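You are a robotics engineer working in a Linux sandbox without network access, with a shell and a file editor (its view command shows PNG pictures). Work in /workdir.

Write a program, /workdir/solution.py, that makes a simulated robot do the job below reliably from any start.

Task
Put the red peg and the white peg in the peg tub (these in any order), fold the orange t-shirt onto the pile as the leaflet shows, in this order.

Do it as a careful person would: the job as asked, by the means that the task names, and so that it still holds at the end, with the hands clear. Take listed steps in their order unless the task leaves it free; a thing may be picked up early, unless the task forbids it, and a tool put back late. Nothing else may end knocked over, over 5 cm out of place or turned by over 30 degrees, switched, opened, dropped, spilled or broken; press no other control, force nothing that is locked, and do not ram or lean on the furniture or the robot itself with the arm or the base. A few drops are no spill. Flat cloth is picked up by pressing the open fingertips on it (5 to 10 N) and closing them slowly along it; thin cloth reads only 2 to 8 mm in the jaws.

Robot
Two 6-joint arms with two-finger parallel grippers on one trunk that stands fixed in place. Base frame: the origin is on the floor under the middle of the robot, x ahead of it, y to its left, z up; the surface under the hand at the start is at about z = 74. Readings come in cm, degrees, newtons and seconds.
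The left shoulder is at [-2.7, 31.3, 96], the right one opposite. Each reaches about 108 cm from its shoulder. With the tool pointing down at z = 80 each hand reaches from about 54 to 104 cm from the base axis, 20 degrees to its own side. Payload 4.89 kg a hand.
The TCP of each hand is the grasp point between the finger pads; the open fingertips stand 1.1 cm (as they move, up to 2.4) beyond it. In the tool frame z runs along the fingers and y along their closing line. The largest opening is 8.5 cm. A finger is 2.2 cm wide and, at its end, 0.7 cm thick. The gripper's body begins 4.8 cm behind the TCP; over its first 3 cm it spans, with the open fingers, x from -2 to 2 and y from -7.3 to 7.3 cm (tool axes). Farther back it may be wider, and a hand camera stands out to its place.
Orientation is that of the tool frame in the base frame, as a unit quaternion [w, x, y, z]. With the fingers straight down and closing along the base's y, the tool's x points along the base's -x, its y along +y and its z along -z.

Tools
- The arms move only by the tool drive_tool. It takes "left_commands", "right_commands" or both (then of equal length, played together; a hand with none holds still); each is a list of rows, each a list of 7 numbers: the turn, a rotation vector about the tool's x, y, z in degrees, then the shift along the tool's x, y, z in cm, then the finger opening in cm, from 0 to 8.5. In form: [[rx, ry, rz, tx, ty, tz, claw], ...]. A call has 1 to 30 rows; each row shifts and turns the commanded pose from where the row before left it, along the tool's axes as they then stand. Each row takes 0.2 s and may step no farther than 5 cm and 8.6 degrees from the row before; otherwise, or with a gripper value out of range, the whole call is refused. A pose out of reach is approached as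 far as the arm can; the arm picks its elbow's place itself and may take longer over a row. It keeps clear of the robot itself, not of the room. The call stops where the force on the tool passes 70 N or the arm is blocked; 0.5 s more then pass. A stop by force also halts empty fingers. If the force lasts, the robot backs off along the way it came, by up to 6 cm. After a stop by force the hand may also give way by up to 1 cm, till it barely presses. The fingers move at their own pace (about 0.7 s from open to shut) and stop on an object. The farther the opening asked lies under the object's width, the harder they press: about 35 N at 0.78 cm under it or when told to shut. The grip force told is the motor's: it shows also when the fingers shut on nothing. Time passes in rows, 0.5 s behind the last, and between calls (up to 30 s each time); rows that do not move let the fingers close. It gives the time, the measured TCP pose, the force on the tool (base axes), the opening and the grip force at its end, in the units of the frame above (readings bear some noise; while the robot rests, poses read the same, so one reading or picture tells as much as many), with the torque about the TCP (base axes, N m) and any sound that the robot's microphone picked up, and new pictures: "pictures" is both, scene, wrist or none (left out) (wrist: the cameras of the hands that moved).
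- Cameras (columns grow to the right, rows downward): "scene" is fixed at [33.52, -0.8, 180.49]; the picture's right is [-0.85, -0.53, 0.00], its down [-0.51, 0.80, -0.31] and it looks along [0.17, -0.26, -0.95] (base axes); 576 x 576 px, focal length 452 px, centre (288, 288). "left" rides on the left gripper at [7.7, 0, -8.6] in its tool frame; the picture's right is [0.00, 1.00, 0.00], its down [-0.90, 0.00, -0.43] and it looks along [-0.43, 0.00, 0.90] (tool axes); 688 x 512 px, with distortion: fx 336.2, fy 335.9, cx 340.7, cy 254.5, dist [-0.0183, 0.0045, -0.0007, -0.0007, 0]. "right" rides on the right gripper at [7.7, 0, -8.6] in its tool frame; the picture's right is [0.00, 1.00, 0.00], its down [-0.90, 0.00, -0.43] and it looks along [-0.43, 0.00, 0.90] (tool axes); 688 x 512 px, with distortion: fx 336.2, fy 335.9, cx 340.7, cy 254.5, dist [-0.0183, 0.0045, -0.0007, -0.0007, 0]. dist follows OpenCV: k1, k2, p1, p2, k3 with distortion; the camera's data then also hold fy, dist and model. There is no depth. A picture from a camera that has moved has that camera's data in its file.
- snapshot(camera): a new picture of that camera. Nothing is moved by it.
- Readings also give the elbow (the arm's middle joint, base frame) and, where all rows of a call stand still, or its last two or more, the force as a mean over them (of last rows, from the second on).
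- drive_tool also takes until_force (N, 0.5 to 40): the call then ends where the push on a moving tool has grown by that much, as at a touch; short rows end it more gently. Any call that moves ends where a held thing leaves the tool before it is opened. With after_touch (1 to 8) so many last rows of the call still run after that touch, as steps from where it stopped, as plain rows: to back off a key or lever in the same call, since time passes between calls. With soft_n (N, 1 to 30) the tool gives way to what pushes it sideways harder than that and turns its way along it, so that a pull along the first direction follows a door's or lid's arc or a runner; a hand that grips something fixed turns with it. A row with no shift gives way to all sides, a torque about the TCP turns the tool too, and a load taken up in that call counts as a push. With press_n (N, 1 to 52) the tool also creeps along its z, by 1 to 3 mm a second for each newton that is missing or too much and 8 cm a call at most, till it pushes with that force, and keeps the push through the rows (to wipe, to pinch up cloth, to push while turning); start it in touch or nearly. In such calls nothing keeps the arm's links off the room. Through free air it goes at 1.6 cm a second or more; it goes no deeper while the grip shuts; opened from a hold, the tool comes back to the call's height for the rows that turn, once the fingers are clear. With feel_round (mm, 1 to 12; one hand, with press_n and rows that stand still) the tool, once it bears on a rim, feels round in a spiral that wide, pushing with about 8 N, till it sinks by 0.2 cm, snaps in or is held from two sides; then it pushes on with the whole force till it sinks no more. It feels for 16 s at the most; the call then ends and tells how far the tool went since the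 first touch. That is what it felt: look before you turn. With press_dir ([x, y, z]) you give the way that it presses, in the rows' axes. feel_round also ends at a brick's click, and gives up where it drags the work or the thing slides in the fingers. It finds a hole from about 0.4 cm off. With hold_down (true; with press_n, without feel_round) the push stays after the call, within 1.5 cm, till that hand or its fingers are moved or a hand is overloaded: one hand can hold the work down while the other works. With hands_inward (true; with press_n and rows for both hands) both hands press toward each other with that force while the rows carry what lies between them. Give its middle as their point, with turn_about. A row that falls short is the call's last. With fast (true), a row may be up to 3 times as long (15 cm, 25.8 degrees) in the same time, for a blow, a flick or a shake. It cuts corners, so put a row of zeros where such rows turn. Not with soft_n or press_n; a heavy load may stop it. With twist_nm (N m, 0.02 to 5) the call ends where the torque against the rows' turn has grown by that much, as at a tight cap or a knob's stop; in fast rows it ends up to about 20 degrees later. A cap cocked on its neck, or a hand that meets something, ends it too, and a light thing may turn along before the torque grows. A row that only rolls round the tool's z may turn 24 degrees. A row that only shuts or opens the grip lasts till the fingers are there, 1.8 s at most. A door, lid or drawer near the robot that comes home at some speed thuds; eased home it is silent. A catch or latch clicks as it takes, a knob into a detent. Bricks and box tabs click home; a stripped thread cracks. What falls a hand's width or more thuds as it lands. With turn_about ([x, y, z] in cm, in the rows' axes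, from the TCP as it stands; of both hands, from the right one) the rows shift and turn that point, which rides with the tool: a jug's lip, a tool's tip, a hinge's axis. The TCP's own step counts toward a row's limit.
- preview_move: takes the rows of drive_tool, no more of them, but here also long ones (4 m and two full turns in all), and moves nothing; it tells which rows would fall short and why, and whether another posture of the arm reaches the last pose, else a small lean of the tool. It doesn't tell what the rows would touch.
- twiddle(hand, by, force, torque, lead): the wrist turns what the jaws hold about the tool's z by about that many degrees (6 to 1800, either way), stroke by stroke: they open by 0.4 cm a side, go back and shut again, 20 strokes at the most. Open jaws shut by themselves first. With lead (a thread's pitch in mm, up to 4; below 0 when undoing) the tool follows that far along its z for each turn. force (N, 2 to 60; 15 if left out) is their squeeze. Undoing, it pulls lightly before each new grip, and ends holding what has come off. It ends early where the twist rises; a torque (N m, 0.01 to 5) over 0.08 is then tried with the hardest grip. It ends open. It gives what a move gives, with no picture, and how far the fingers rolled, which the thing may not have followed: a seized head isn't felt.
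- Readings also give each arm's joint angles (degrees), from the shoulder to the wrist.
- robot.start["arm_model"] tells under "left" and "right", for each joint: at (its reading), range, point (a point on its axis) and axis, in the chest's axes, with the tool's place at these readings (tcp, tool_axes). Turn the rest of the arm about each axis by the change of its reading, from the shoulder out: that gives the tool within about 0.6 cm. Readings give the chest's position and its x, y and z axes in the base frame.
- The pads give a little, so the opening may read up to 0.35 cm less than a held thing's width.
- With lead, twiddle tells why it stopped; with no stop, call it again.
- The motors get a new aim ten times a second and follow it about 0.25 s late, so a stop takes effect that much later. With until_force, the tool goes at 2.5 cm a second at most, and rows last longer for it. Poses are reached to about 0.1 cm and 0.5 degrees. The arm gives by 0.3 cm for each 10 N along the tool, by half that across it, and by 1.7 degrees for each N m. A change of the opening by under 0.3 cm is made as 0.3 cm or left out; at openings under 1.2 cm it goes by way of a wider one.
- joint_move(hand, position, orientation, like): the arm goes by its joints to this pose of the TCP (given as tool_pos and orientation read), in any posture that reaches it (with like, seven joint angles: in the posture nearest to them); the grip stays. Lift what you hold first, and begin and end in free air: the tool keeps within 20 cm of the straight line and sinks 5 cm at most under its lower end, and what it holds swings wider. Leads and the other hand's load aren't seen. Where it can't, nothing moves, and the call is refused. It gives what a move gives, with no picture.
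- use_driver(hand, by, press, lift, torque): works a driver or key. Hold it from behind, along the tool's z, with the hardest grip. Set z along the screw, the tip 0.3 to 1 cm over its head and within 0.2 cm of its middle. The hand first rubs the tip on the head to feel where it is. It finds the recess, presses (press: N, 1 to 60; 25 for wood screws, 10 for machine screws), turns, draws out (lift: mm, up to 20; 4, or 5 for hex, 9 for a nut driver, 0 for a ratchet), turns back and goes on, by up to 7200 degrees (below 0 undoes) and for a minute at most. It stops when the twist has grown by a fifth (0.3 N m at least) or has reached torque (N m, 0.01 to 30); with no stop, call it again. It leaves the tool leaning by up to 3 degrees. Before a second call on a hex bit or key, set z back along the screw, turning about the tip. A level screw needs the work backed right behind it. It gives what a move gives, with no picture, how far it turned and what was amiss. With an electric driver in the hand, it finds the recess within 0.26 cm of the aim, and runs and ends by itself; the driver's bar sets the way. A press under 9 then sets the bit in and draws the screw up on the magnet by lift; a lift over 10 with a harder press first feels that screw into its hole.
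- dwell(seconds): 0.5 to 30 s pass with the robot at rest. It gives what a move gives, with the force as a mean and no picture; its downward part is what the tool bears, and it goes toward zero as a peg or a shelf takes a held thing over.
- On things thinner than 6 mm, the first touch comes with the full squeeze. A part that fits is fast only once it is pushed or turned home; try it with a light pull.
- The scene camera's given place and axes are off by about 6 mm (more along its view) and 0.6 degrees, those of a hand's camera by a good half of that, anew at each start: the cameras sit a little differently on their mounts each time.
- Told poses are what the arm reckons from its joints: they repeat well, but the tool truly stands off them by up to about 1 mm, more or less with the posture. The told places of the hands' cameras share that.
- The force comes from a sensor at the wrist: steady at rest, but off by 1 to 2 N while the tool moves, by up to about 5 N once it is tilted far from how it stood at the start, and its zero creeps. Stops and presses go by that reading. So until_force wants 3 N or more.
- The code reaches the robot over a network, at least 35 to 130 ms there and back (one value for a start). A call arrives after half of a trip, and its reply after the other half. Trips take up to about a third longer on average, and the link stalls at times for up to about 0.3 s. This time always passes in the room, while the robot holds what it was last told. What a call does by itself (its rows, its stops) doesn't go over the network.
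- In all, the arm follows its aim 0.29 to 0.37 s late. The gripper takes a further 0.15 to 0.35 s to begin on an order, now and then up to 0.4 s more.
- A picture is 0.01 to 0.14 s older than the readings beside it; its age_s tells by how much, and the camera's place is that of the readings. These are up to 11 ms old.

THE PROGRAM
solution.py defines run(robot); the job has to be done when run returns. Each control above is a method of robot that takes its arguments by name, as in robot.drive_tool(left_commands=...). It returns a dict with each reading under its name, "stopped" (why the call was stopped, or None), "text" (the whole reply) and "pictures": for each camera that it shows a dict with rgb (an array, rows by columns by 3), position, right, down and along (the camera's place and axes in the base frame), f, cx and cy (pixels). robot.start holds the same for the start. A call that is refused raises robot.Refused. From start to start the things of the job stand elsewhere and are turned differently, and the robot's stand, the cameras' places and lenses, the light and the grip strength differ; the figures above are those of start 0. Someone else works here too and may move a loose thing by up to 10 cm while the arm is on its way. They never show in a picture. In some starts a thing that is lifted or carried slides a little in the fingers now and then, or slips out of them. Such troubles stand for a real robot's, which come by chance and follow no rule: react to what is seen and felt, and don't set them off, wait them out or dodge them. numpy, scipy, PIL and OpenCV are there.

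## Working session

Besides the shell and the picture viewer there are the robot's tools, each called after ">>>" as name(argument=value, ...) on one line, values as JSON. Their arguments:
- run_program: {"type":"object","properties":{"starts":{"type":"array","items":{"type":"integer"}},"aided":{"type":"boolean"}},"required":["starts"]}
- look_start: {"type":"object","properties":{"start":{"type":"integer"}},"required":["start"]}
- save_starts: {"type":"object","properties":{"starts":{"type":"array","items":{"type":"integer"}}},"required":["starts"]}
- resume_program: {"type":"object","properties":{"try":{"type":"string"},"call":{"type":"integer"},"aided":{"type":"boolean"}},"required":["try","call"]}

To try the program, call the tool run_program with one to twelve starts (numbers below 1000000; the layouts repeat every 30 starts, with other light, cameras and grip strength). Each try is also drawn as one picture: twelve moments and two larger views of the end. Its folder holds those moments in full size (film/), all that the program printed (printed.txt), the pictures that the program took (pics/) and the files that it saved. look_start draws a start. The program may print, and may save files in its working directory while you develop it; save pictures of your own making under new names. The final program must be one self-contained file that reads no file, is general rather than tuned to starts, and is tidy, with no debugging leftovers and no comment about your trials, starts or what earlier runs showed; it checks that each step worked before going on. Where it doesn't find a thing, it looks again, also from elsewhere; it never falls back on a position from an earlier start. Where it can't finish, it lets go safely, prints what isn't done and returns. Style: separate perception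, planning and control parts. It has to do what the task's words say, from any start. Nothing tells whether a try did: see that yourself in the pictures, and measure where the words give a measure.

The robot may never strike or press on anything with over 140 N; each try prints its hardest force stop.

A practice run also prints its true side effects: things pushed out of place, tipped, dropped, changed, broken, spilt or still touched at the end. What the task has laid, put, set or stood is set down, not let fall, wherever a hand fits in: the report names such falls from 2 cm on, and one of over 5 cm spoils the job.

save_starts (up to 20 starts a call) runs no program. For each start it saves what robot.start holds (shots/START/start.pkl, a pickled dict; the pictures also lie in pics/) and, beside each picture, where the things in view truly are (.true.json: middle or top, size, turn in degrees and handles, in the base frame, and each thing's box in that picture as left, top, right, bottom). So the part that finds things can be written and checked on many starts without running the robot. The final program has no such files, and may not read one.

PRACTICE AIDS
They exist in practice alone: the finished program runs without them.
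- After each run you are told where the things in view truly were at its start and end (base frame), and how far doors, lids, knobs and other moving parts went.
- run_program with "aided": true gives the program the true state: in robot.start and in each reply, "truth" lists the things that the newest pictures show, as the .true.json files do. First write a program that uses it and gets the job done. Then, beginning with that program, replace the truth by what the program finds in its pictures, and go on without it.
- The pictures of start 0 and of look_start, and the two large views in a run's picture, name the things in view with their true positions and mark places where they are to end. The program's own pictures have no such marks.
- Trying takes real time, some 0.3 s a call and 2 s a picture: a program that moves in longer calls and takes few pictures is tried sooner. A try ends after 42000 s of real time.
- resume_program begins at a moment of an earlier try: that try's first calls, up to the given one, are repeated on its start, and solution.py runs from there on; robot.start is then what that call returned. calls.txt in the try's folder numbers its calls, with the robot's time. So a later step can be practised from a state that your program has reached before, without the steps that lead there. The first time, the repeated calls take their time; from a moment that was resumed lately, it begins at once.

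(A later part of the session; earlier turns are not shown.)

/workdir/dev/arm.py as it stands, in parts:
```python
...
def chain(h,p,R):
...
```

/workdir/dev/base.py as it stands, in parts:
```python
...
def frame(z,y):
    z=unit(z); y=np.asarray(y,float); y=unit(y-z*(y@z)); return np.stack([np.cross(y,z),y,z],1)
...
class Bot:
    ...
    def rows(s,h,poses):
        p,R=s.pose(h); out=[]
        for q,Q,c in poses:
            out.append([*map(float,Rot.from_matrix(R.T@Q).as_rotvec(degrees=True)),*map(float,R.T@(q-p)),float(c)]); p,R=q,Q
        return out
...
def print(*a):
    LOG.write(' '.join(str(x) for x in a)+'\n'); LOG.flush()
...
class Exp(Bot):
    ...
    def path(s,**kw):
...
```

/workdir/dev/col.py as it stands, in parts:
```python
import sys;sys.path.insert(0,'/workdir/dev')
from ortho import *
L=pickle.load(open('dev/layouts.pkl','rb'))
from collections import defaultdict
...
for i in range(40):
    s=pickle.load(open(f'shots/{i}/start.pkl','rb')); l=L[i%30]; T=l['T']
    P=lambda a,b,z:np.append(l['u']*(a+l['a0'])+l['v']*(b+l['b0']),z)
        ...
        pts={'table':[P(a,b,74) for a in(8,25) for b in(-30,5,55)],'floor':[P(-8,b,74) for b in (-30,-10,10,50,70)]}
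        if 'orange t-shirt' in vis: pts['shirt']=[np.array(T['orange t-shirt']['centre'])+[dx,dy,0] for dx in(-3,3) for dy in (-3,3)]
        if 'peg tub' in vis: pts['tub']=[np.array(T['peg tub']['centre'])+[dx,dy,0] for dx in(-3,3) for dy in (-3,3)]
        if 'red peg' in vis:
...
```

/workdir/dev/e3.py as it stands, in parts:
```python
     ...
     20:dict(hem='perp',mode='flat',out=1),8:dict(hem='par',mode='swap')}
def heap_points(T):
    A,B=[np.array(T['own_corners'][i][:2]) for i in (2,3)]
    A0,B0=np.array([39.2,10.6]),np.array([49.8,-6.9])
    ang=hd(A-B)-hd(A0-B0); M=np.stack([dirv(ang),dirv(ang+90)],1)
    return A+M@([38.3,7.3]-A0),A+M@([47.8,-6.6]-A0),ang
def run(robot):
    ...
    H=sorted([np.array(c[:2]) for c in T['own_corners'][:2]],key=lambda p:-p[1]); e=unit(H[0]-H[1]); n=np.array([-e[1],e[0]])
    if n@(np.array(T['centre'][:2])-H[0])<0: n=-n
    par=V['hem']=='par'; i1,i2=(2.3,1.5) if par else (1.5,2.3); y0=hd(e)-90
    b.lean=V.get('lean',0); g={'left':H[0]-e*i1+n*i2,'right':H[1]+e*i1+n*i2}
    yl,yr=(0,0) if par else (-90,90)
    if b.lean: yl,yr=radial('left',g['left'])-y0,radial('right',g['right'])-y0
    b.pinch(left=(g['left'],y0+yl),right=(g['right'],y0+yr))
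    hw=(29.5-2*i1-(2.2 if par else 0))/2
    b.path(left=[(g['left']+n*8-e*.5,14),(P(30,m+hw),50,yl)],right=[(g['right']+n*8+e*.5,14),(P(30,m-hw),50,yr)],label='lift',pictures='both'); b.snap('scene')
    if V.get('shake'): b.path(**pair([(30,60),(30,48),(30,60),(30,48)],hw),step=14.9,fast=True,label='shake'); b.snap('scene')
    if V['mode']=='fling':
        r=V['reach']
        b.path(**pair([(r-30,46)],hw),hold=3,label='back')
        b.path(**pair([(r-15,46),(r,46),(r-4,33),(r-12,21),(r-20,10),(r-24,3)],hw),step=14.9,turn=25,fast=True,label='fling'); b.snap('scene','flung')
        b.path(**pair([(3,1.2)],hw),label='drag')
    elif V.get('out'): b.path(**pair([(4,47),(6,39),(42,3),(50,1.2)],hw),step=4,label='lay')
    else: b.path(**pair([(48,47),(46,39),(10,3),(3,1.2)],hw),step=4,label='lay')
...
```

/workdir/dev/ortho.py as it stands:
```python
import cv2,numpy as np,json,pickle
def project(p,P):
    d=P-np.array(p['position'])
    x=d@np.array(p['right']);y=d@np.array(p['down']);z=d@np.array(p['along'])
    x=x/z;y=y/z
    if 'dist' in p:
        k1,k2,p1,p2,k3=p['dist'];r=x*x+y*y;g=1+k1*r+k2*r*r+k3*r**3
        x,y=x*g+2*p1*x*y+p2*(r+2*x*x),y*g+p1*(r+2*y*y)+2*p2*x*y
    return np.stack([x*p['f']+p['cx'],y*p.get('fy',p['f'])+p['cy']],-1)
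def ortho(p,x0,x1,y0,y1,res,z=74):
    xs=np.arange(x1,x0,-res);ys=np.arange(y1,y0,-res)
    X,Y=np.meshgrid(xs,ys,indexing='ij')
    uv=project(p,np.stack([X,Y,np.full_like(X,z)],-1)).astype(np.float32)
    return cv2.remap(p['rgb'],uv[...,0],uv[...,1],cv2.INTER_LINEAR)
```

View /tmp/a.png

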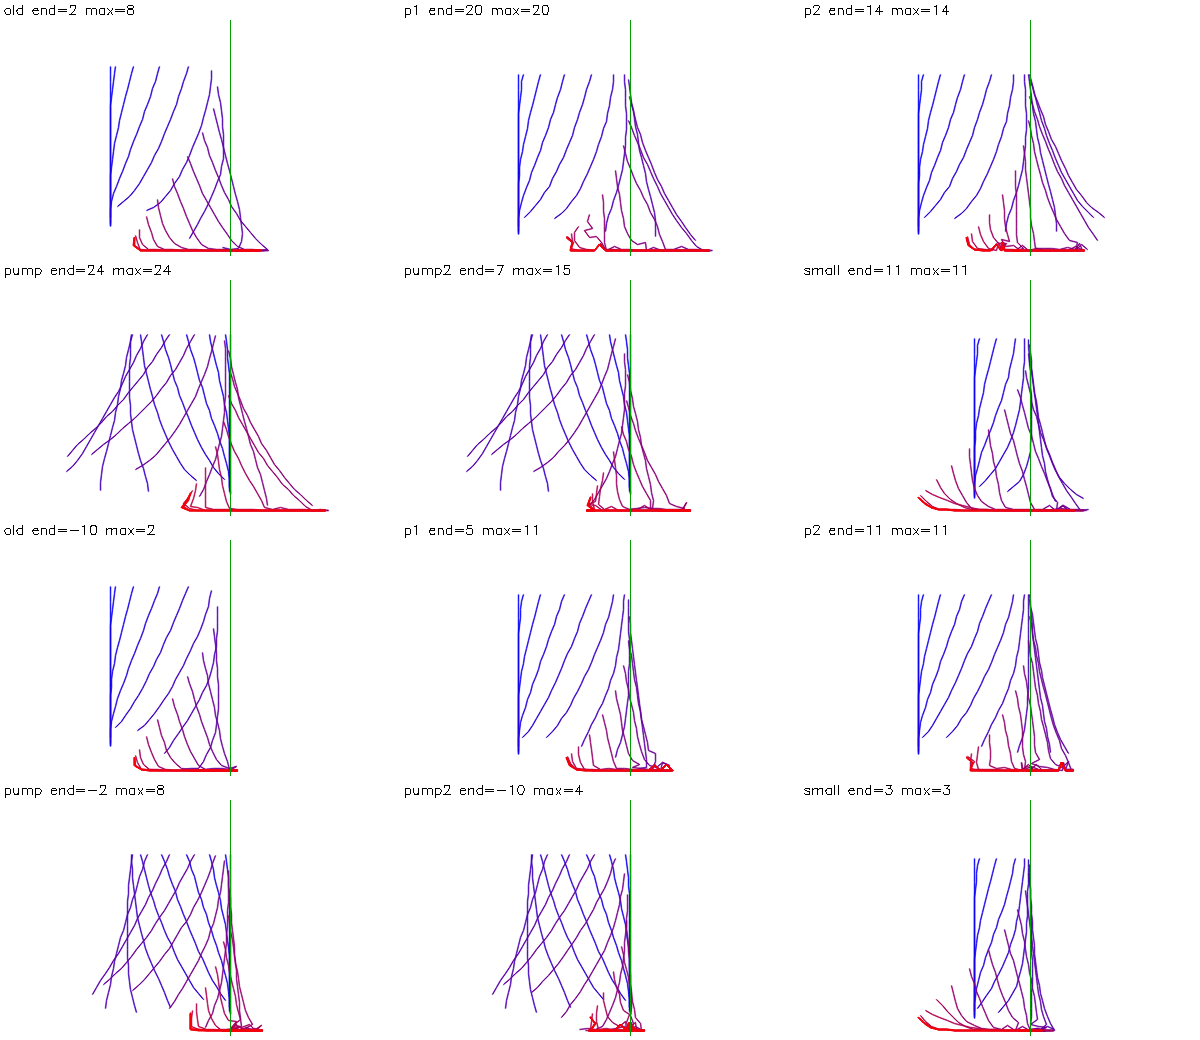

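```bash
cd /workdir; sed -i "s/if 'peg tub' in vis:/if 'peg tub' in vis and 'peg tub' in T:/" dev/col.py; python3 dev/col.py
```

```text
table 118 H [ 27.  87. 100. 124. 146. 155. 166.] S [0.08 0.1  0.11 0.13 0.15 0.16 0.21] V [0.29 0.6  0.64 0.71 0.79 0.85 0.96]
floor 80 H [ 20.  35.  39.  77. 178. 194. 213.] S [0.02 0.03 0.03 0.06 0.14 0.18 0.28] V [0.18 0.29 0.33 0.57 0.65 0.69 0.86]
shirt 77 H [19. 20. 21. 23. 27. 29. 45.] S [0.35 0.55 0.64 0.68 0.72 0.74 0.88] V [0.2  0.32 0.55 0.67 0.77 0.82 0.98]
tub 71 H [41. 45. 46. 48. 51. 56. 64.] S [0.48 0.51 0.65 0.75 0.8  0.82 0.84] V [0.3  0.54 0.62 0.71 0.82 0.86 0.94]
pile 115 H [192. 210. 212. 215. 217. 218. 219.] S [0.21 0.4  0.44 0.49 0.53 0.55 0.59] V [0.41 0.47 0.5  0.6  0.69 0.72 0.81]
red 56 H [  0.   0.   2.   4. 275. 357. 359.] S [0.03 0.09 0.13 0.51 0.7  0.75 0.89] V [0.14 0.25 0.35 0.61 0.77 0.82 0.93]
```

View /tmp/a.png

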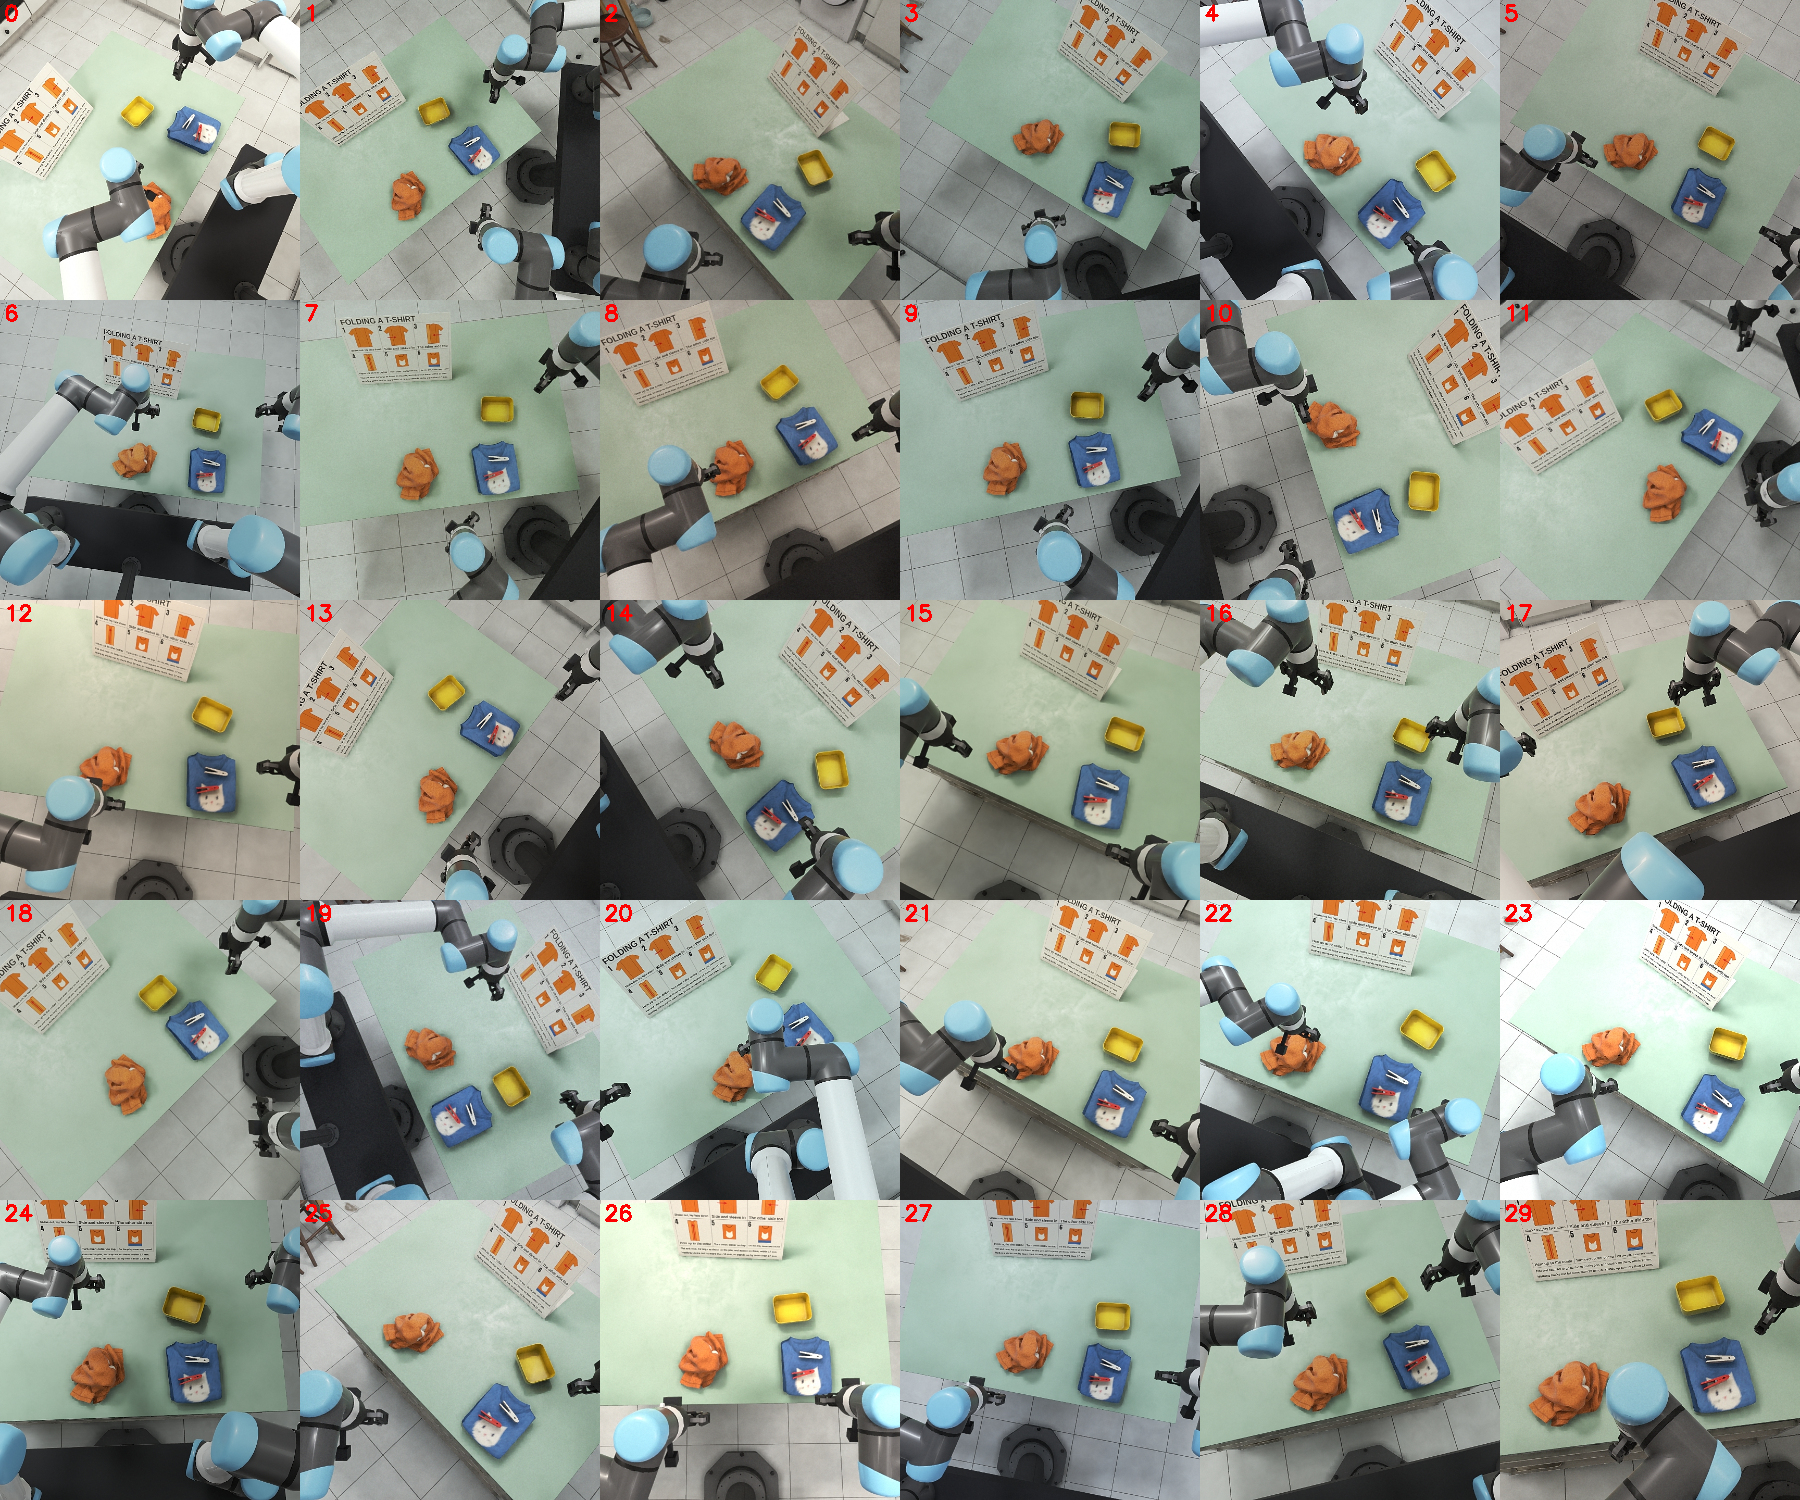

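```bash
cd /workdir; cat > /tmp/h.py <<'EOF'
import sys;sys.path.insert(0,'/workdir/dev')
from ortho import *
exec(open('dev/e3.py').read().split('def run')[0].split('def heap_points')[0]); 
hd=lambda v:np.degrees(np.arctan2(v[1],v[0])); dirv=lambda a:np.array([np.cos(np.radians(a)),np.sin(np.radians(a))])
exec('def heap_points'+open('dev/e3.py').read().split('def run')[0].split('def heap_points')[1])
L=pickle.load(open('dev/layouts.pkl','rb')); ims=[]
for i,cam in [(0,'left'),(8,'left'),(12,'left'),(22,'left'),(21,'left'),(26,'scene'),(24,'scene'),(7,'scene')]:
    p=pickle.load(open(f'shots/{i}/start.pkl','rb'))['pictures'][cam]; T=L[i]['T']['orange t-shirt']; c=T['centre']
    o=ortho(p,c[0]-20,c[0]+20,c[1]-20,c[1]+20,.1,74.5)[...,::-1].copy()
    px=lambda q:(int((c[1]+20-q[1])*10),int((c[0]+20-q[0])*10))
    A,B,_=heap_points(T)
    for q in (A,B): cv2.circle(o,px(q),5,(255,0,0),2)
    for q in T['own_corners']: cv2.circle(o,px(q),3,(0,0,0),-1)
    cv2.putText(o,f"{i} {np.round(np.array(p['position'])-c)}",(3,15),0,.5,(0,0,255),1); ims.append(o[:400,:400])
cv2.imwrite('/tmp/a.png',np.vstack([np.hstack(ims[:4]),np.hstack(ims[4:])]))
EOF
python3 /tmp/h.py
```

```text
(no output)
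```

View /tmp/a.png

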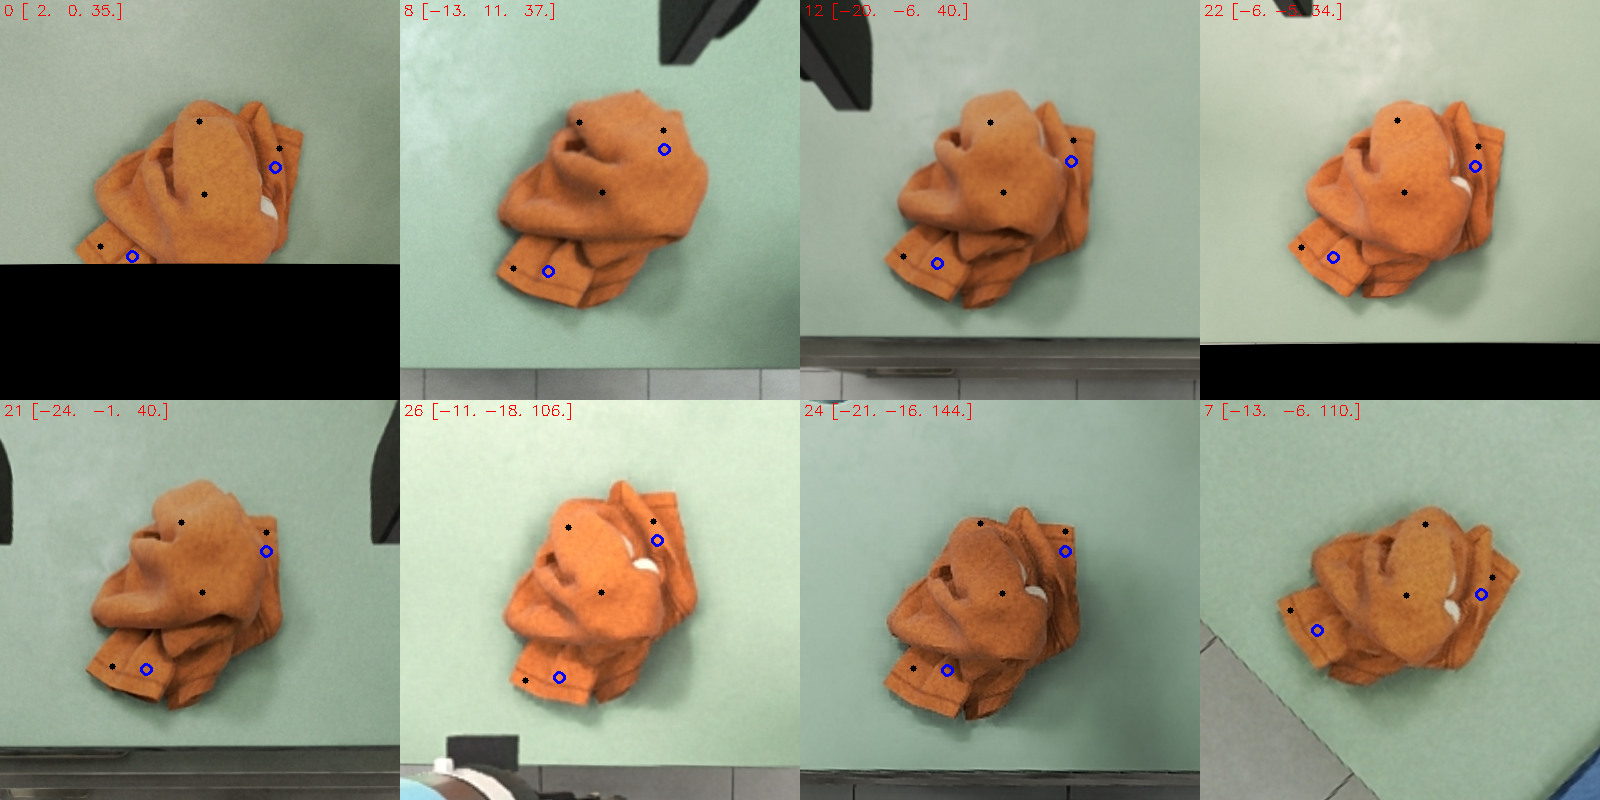

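```bash
mkdir -p /workdir/src; cd /workdir; cat > src/10_geometry.py <<'EOF'
from dataclasses import dataclass, replace
from itertools import product

import cv2
import numpy as np
from scipy.spatial.distance import cdist
from scipy.spatial.transform import Rotation

# Lengths are in cm and angles in degrees. Work is planned in the table's frame:
# a runs inward from its near edge, b to the left, h up from its top.

HANDS = ('left', 'right')
SIDE = {'left': 1, 'right': -1}
TABLE_Z = 74.0
UP = np.array([0., 0., 1.])


class Trouble(Exception):
    """A step could not be planned or did not work."""


# ---------------------------------------------------------------- geometry

def unit(v):
    v = np.asarray(v, float)
    return v / np.linalg.norm(v, axis=-1, keepdims=True)


def heading(v):
    return float(np.degrees(np.arctan2(v[1], v[0])))


def towards(angle):
    return np.array([np.cos(np.radians(angle)), np.sin(np.radians(angle))])


def wrap(angle):
    return (angle + 180) % 360 - 180


@dataclass
class Frame:
    """A level frame: its origin and the heading of its first axis."""
    origin: np.ndarray
    angle: float

    @property
    def axes(self):
        return np.array([towards(self.angle), towards(self.angle + 90)])

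    def local(self, points):
        return (np.asarray(points, float) - self.origin) @ self.axes.T

    def outer(self, points):
        return self.origin + np.asarray(points, float) @ self.axes

    def direction(self, v):
        """A direction of the robot's base frame in this frame."""
        return np.append(self.axes @ np.asarray(v[:2], float), v[2])

    def place(self, p):
        """A point of the robot's base frame in this frame, with its height over the table."""
        return np.append(self.local(p[:2]), p[2] - TABLE_Z)


# ---------------------------------------------------------------- arm model
# A spot is [a, b, h, yaw, lean_a, lean_b]: where the fingertips are, the heading of the
# tool's -x (its camera is behind) and the way and angle by which the fingers lean.

FINGER_TIP = 2.4
FINGER_HALF_WIDTH = 1.1
HAND_CAMERA = np.array([7.7, 0., -8.6])
UPPER_ARM, FOREARM, WRIST_SIDE, WRIST_LINK, TOOL_LENGTH = 42.5, 39.2, 13.4, 10.0, 24.2
LONGEST, SHORTEST, MOST_ROLL = 80.8, 33.0, 163.0
# Spheres that cover the gripper: centre in tool axes, and radius.
TOOL_SPHERES = np.array([[0, 0, -26, 4.6], [0, 0, -20, 4.3], [0, 0, -15, 4.3], [0, 0, -10.5, 4.2],
                         [7.3, 0, -10, 2.9], [0, 4.4, -6, 2.2], [0, -4.4, -6, 2.2], [0, 0, -6, 2.2],
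                         [0, 0, -2, 2.0], [0, 0, 1, 2.0]])
FINGER_SPHERES = 2


def tool_poses(spots):
    """TCP positions and orientations of spots."""
    spots = np.atleast_2d(spots)
    yaw = np.radians(spots[:, 3])
    c, s, o = np.cos(yaw), np.sin(yaw), np.zeros(len(spots))
    down = np.array([[-c, -s, o], [-s, c, o], [o, o, o - 1]]).transpose(2, 0, 1)
    lean = Rotation.from_rotvec(np.stack([spots[:, 5], -spots[:, 4], o], 1), degrees=True)
    turn = lean.as_matrix() @ down
    clear = FINGER_HALF_WIDTH * np.abs(turn[:, 2, :1])
    return spots[:, :3] - FINGER_TIP * turn[:, :, 2] + clear * UP, turn


def spot_of(position, turn, yaw_near):
    """The spot of a TCP pose, with the yaw that is nearest to yaw_near."""
    along = turn[:, 2]
    level = np.hypot(*along[:2])
    lean = along[:2] / max(level, 1e-9) * np.degrees(np.arctan2(level, -along[2]))
    upright = Rotation.from_rotvec([-lean[1], lean[0], 0], degrees=True).as_matrix() @ turn
    yaw = yaw_near + wrap(heading(-upright[:, 0]) - yaw_near)
    tip = position + FINGER_TIP * along - FINGER_HALF_WIDTH * abs(turn[2, 0]) * UP
    return np.array([*tip, yaw, *lean])


class Arm:
    """Reach and bulk of one arm, in the given frame."""

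    def __init__(self, hand, frame):
        self.side = SIDE[hand]
        self.frame = frame
        self.base = frame.place([6.0, 42.0 * self.side, 96.0])
        self.ahead = -frame.angle

    def bearing(self, point):
        return self.ahead + wrap(heading(np.asarray(point[:2]) - self.base[:2]) - self.ahead)

    def distance(self, point):
        return float(np.linalg.norm(np.asarray(point[:2]) - self.base[:2]))

    def rest(self, outward=40):
        bearing = self.ahead + outward * self.side
        return np.array([*(self.base[:2] + 52 * towards(bearing)), 38, bearing, 0, 0])

    def posture(self, spots):
        """For each spot: how hard it is on the arm (inf if out of reach), and spheres over the arm."""
        spots = np.atleast_2d(spots)
        tcp, turn = tool_poses(spots)
        wrist3 = tcp - TOOL_LENGTH * turn[:, :, 2]
        out = wrist3 - self.base
        swing = np.arctan2(out[:, 1], out[:, 0]) + self.side * np.arcsin(
            np.minimum(1, WRIST_SIDE / np.hypot(out[:, 0], out[:, 1])))
        forward = np.stack([np.cos(swing), np.sin(swing), 0 * swing], 1)
        left = np.cross(UP, forward)
        wrist2 = wrist3 - WRIST_LINK * unit(np.cross(turn[:, :, 2], left))
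        wrist1 = wrist2 + self.side * WRIST_SIDE * left
        span = np.linalg.norm(wrist1 - self.base, axis=1)
        rise = np.arctan2(wrist1[:, 2] - self.base[2], ((wrist1 - self.base) * forward).sum(1)) + np.arccos(
            np.clip((UPPER_ARM ** 2 + span ** 2 - FOREARM ** 2) / (2 * UPPER_ARM * span), -1, 1))
        elbow = self.base + UPPER_ARM * (forward * np.cos(rise)[:, None] + UP * np.sin(rise)[:, None])
        link = (wrist3 - wrist2) / WRIST_LINK
        roll = np.degrees(np.arctan2((turn[:, :, 0] * np.cross(turn[:, :, 2], link)).sum(1),
                                     -(turn[:, :, 0] * link).sum(1)))
        wound = spots[:, 3] - self.ahead - wrap(np.degrees(swing) - self.ahead)
        fine = ((span < LONGEST) & (span > SHORTEST) & (np.abs(roll) < MOST_ROLL)
                & (np.abs(wound) < 215) & ((np.abs(wound) < 120) | (wound * roll > 0)))
        strain = np.where(fine, (np.maximum(0, span - 78) / 1.5) ** 2, np.inf)

        inner = -self.side * 13.8 * left
        links = [(self.base + inner, elbow + inner, 4, 7.5), (elbow, wrist1, 7, 4.4),
                 (wrist1, wrist2, 3, 4.6), (wrist2, (wrist2 + wrist3) / 2, 2, 4.6)]
        centres = [p + (q - p) * t for p, q, count, _ in links for t in np.linspace(0, 1, count)]
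        centres += [tcp + turn @ sphere[:3] for sphere in TOOL_SPHERES]
        radii = [radius for _, _, count, radius in links for _ in range(count)] + list(TOOL_SPHERES[:, 3])
        return strain, np.stack(centres, 1), np.array(radii)
EOF
cat > /tmp/t.py <<'EOF'
exec(open('/workdir/src/10_geometry.py').read())
import pickle,sys
sys.path.insert(0,'/workdir/dev'); import arm as A0
F=Frame(np.zeros(2),0.); arms={h:Arm(h,F) for h in HANDS}; rows=[]; bad=0
for s in (5,10,15):
    for P,t,k in pickle.load(open(f'/workdir/runs/006_start{s}/prev.pkl','rb')):
        S={h:[spot_of(F.place(P[h][1][0]*(1-f)+P[h][2][0]*f),P[h][2][1],0) for f in (.7,.8,.9,1)] for h in HANDS}
        p,R=tool_poses(S['left'][-1]); assert np.abs(p[0]-F.place(P['left'][2][0])).max()<1e-6 and np.abs(R[0]-P['left'][2][1]).max()<1e-6
        (sl,cl,r),(sr,cr,_)=[arms[h].posture(np.array(S[h])) for h in HANDS]
        if 'joint' in t or 'body' in t: continue
        if not np.isfinite(sl[-1]): bad+=1; print(round(S['left'][-1][3]),{k:round(v) for k,v in A0.chain('left',*P['left'][2][:2]).items() if k!='caps'})
        rows.append((round(float(min((cdist(a,b)-r[:,None]-r).min() for a,b in zip(cl,cr))),1),int('meet' in t)))
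rows.sort(); print([x for x in rows if -2.5<x[0]<.5 or (x[1] and x[0]>-2.5)],bad)
EOF
python3 /tmp/t.py | tail -15
```

```text
-59 {'D': 32, 'roll': -20, 'bend': 134, 'el': 91, 'phi': -37, 'pitch': 26, 'side': -10}
-35 {'D': 32, 'roll': -38, 'bend': 133, 'el': 93, 'phi': 5, 'pitch': 18, 'side': -15}
-42 {'D': 30, 'roll': -43, 'bend': 138, 'el': 103, 'phi': 2, 'pitch': 13, 'side': -13}
63 {'D': 29, 'roll': 54, 'bend': 138, 'el': 113, 'phi': 6, 'pitch': -14, 'side': -21}
-43 {'D': 32, 'roll': -11, 'bend': 135, 'el': 96, 'phi': -32, 'pitch': 20, 'side': -4}
-46 {'D': 32, 'roll': -29, 'bend': 134, 'el': 100, 'phi': -16, 'pitch': 11, 'side': -6}
-20 {'D': 31, 'roll': 2, 'bend': 135, 'el': 102, 'phi': -22, 'pitch': 12, 'side': 0}
-56 {'D': 32, 'roll': -28, 'bend': 134, 'el': 91, 'phi': -26, 'pitch': 23, 'side': -13}
-27 {'D': 28, 'roll': -23, 'bend': 141, 'el': 103, 'phi': -2, 'pitch': 20, 'side': -9}
114 {'D': 32, 'roll': 112, 'bend': 133, 'el': 96, 'phi': 4, 'pitch': 9, 'side': -24}
85 {'D': 32, 'roll': 103, 'bend': 134, 'el': 105, 'phi': -17, 'pitch': 2, 'side': -10}
-45 {'D': 31, 'roll': -33, 'bend': 135, 'el': 105, 'phi': -11, 'pitch': 5, 'side': -3}
-48 {'D': 31, 'roll': -54, 'bend': 136, 'el': 95, 'phi': 10, 'pitch': 16, 'side': -24}
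-6 {'D': 29, 'roll': 24, 'bend': 138, 'el': 104, 'phi': -30, 'pitch': 15, 'side': 7}
[(-2.3, 1), (-2.0, 1), (-1.9, 0), (-1.9, 1), (-1.9, 1), (-1.8, 0), (-1.6, 1), (-1.5, 0), (-1.5, 0), (-1.5, 0), (-1.5, 1), (-1.5, 1), (-1.4, 1), (-1.4, 1), (-1.2, 1), (-0.9, 0), (-0.9, 1), (-0.9, 1), (-0.9, 1), (-0.8, 0), (-0.7, 1), (-0.6, 0), (-0.6, 1), (-0.5, 0), (-0.5, 1), (-0.3, 1), (-0.2, 1), (-0.1, 0), (-0.1, 1), (-0.0, 0), (0.0, 0), (-0.0, 0), (-0.0, 1), (0.1, 0), (0.1, 0), (0.2, 0), (0.2, 0), (0.2, 0), (0.3, 0), (0.3, 0), (0.3, 0), (0.4, 0), (0.4, 0), (0.4, 1), (0.5, 1), (0.5, 1), (0.7, 1), (0.7, 1), (0.7, 1), (1.1, 1), (1.4, 1), (1.7, 1)] 18
```

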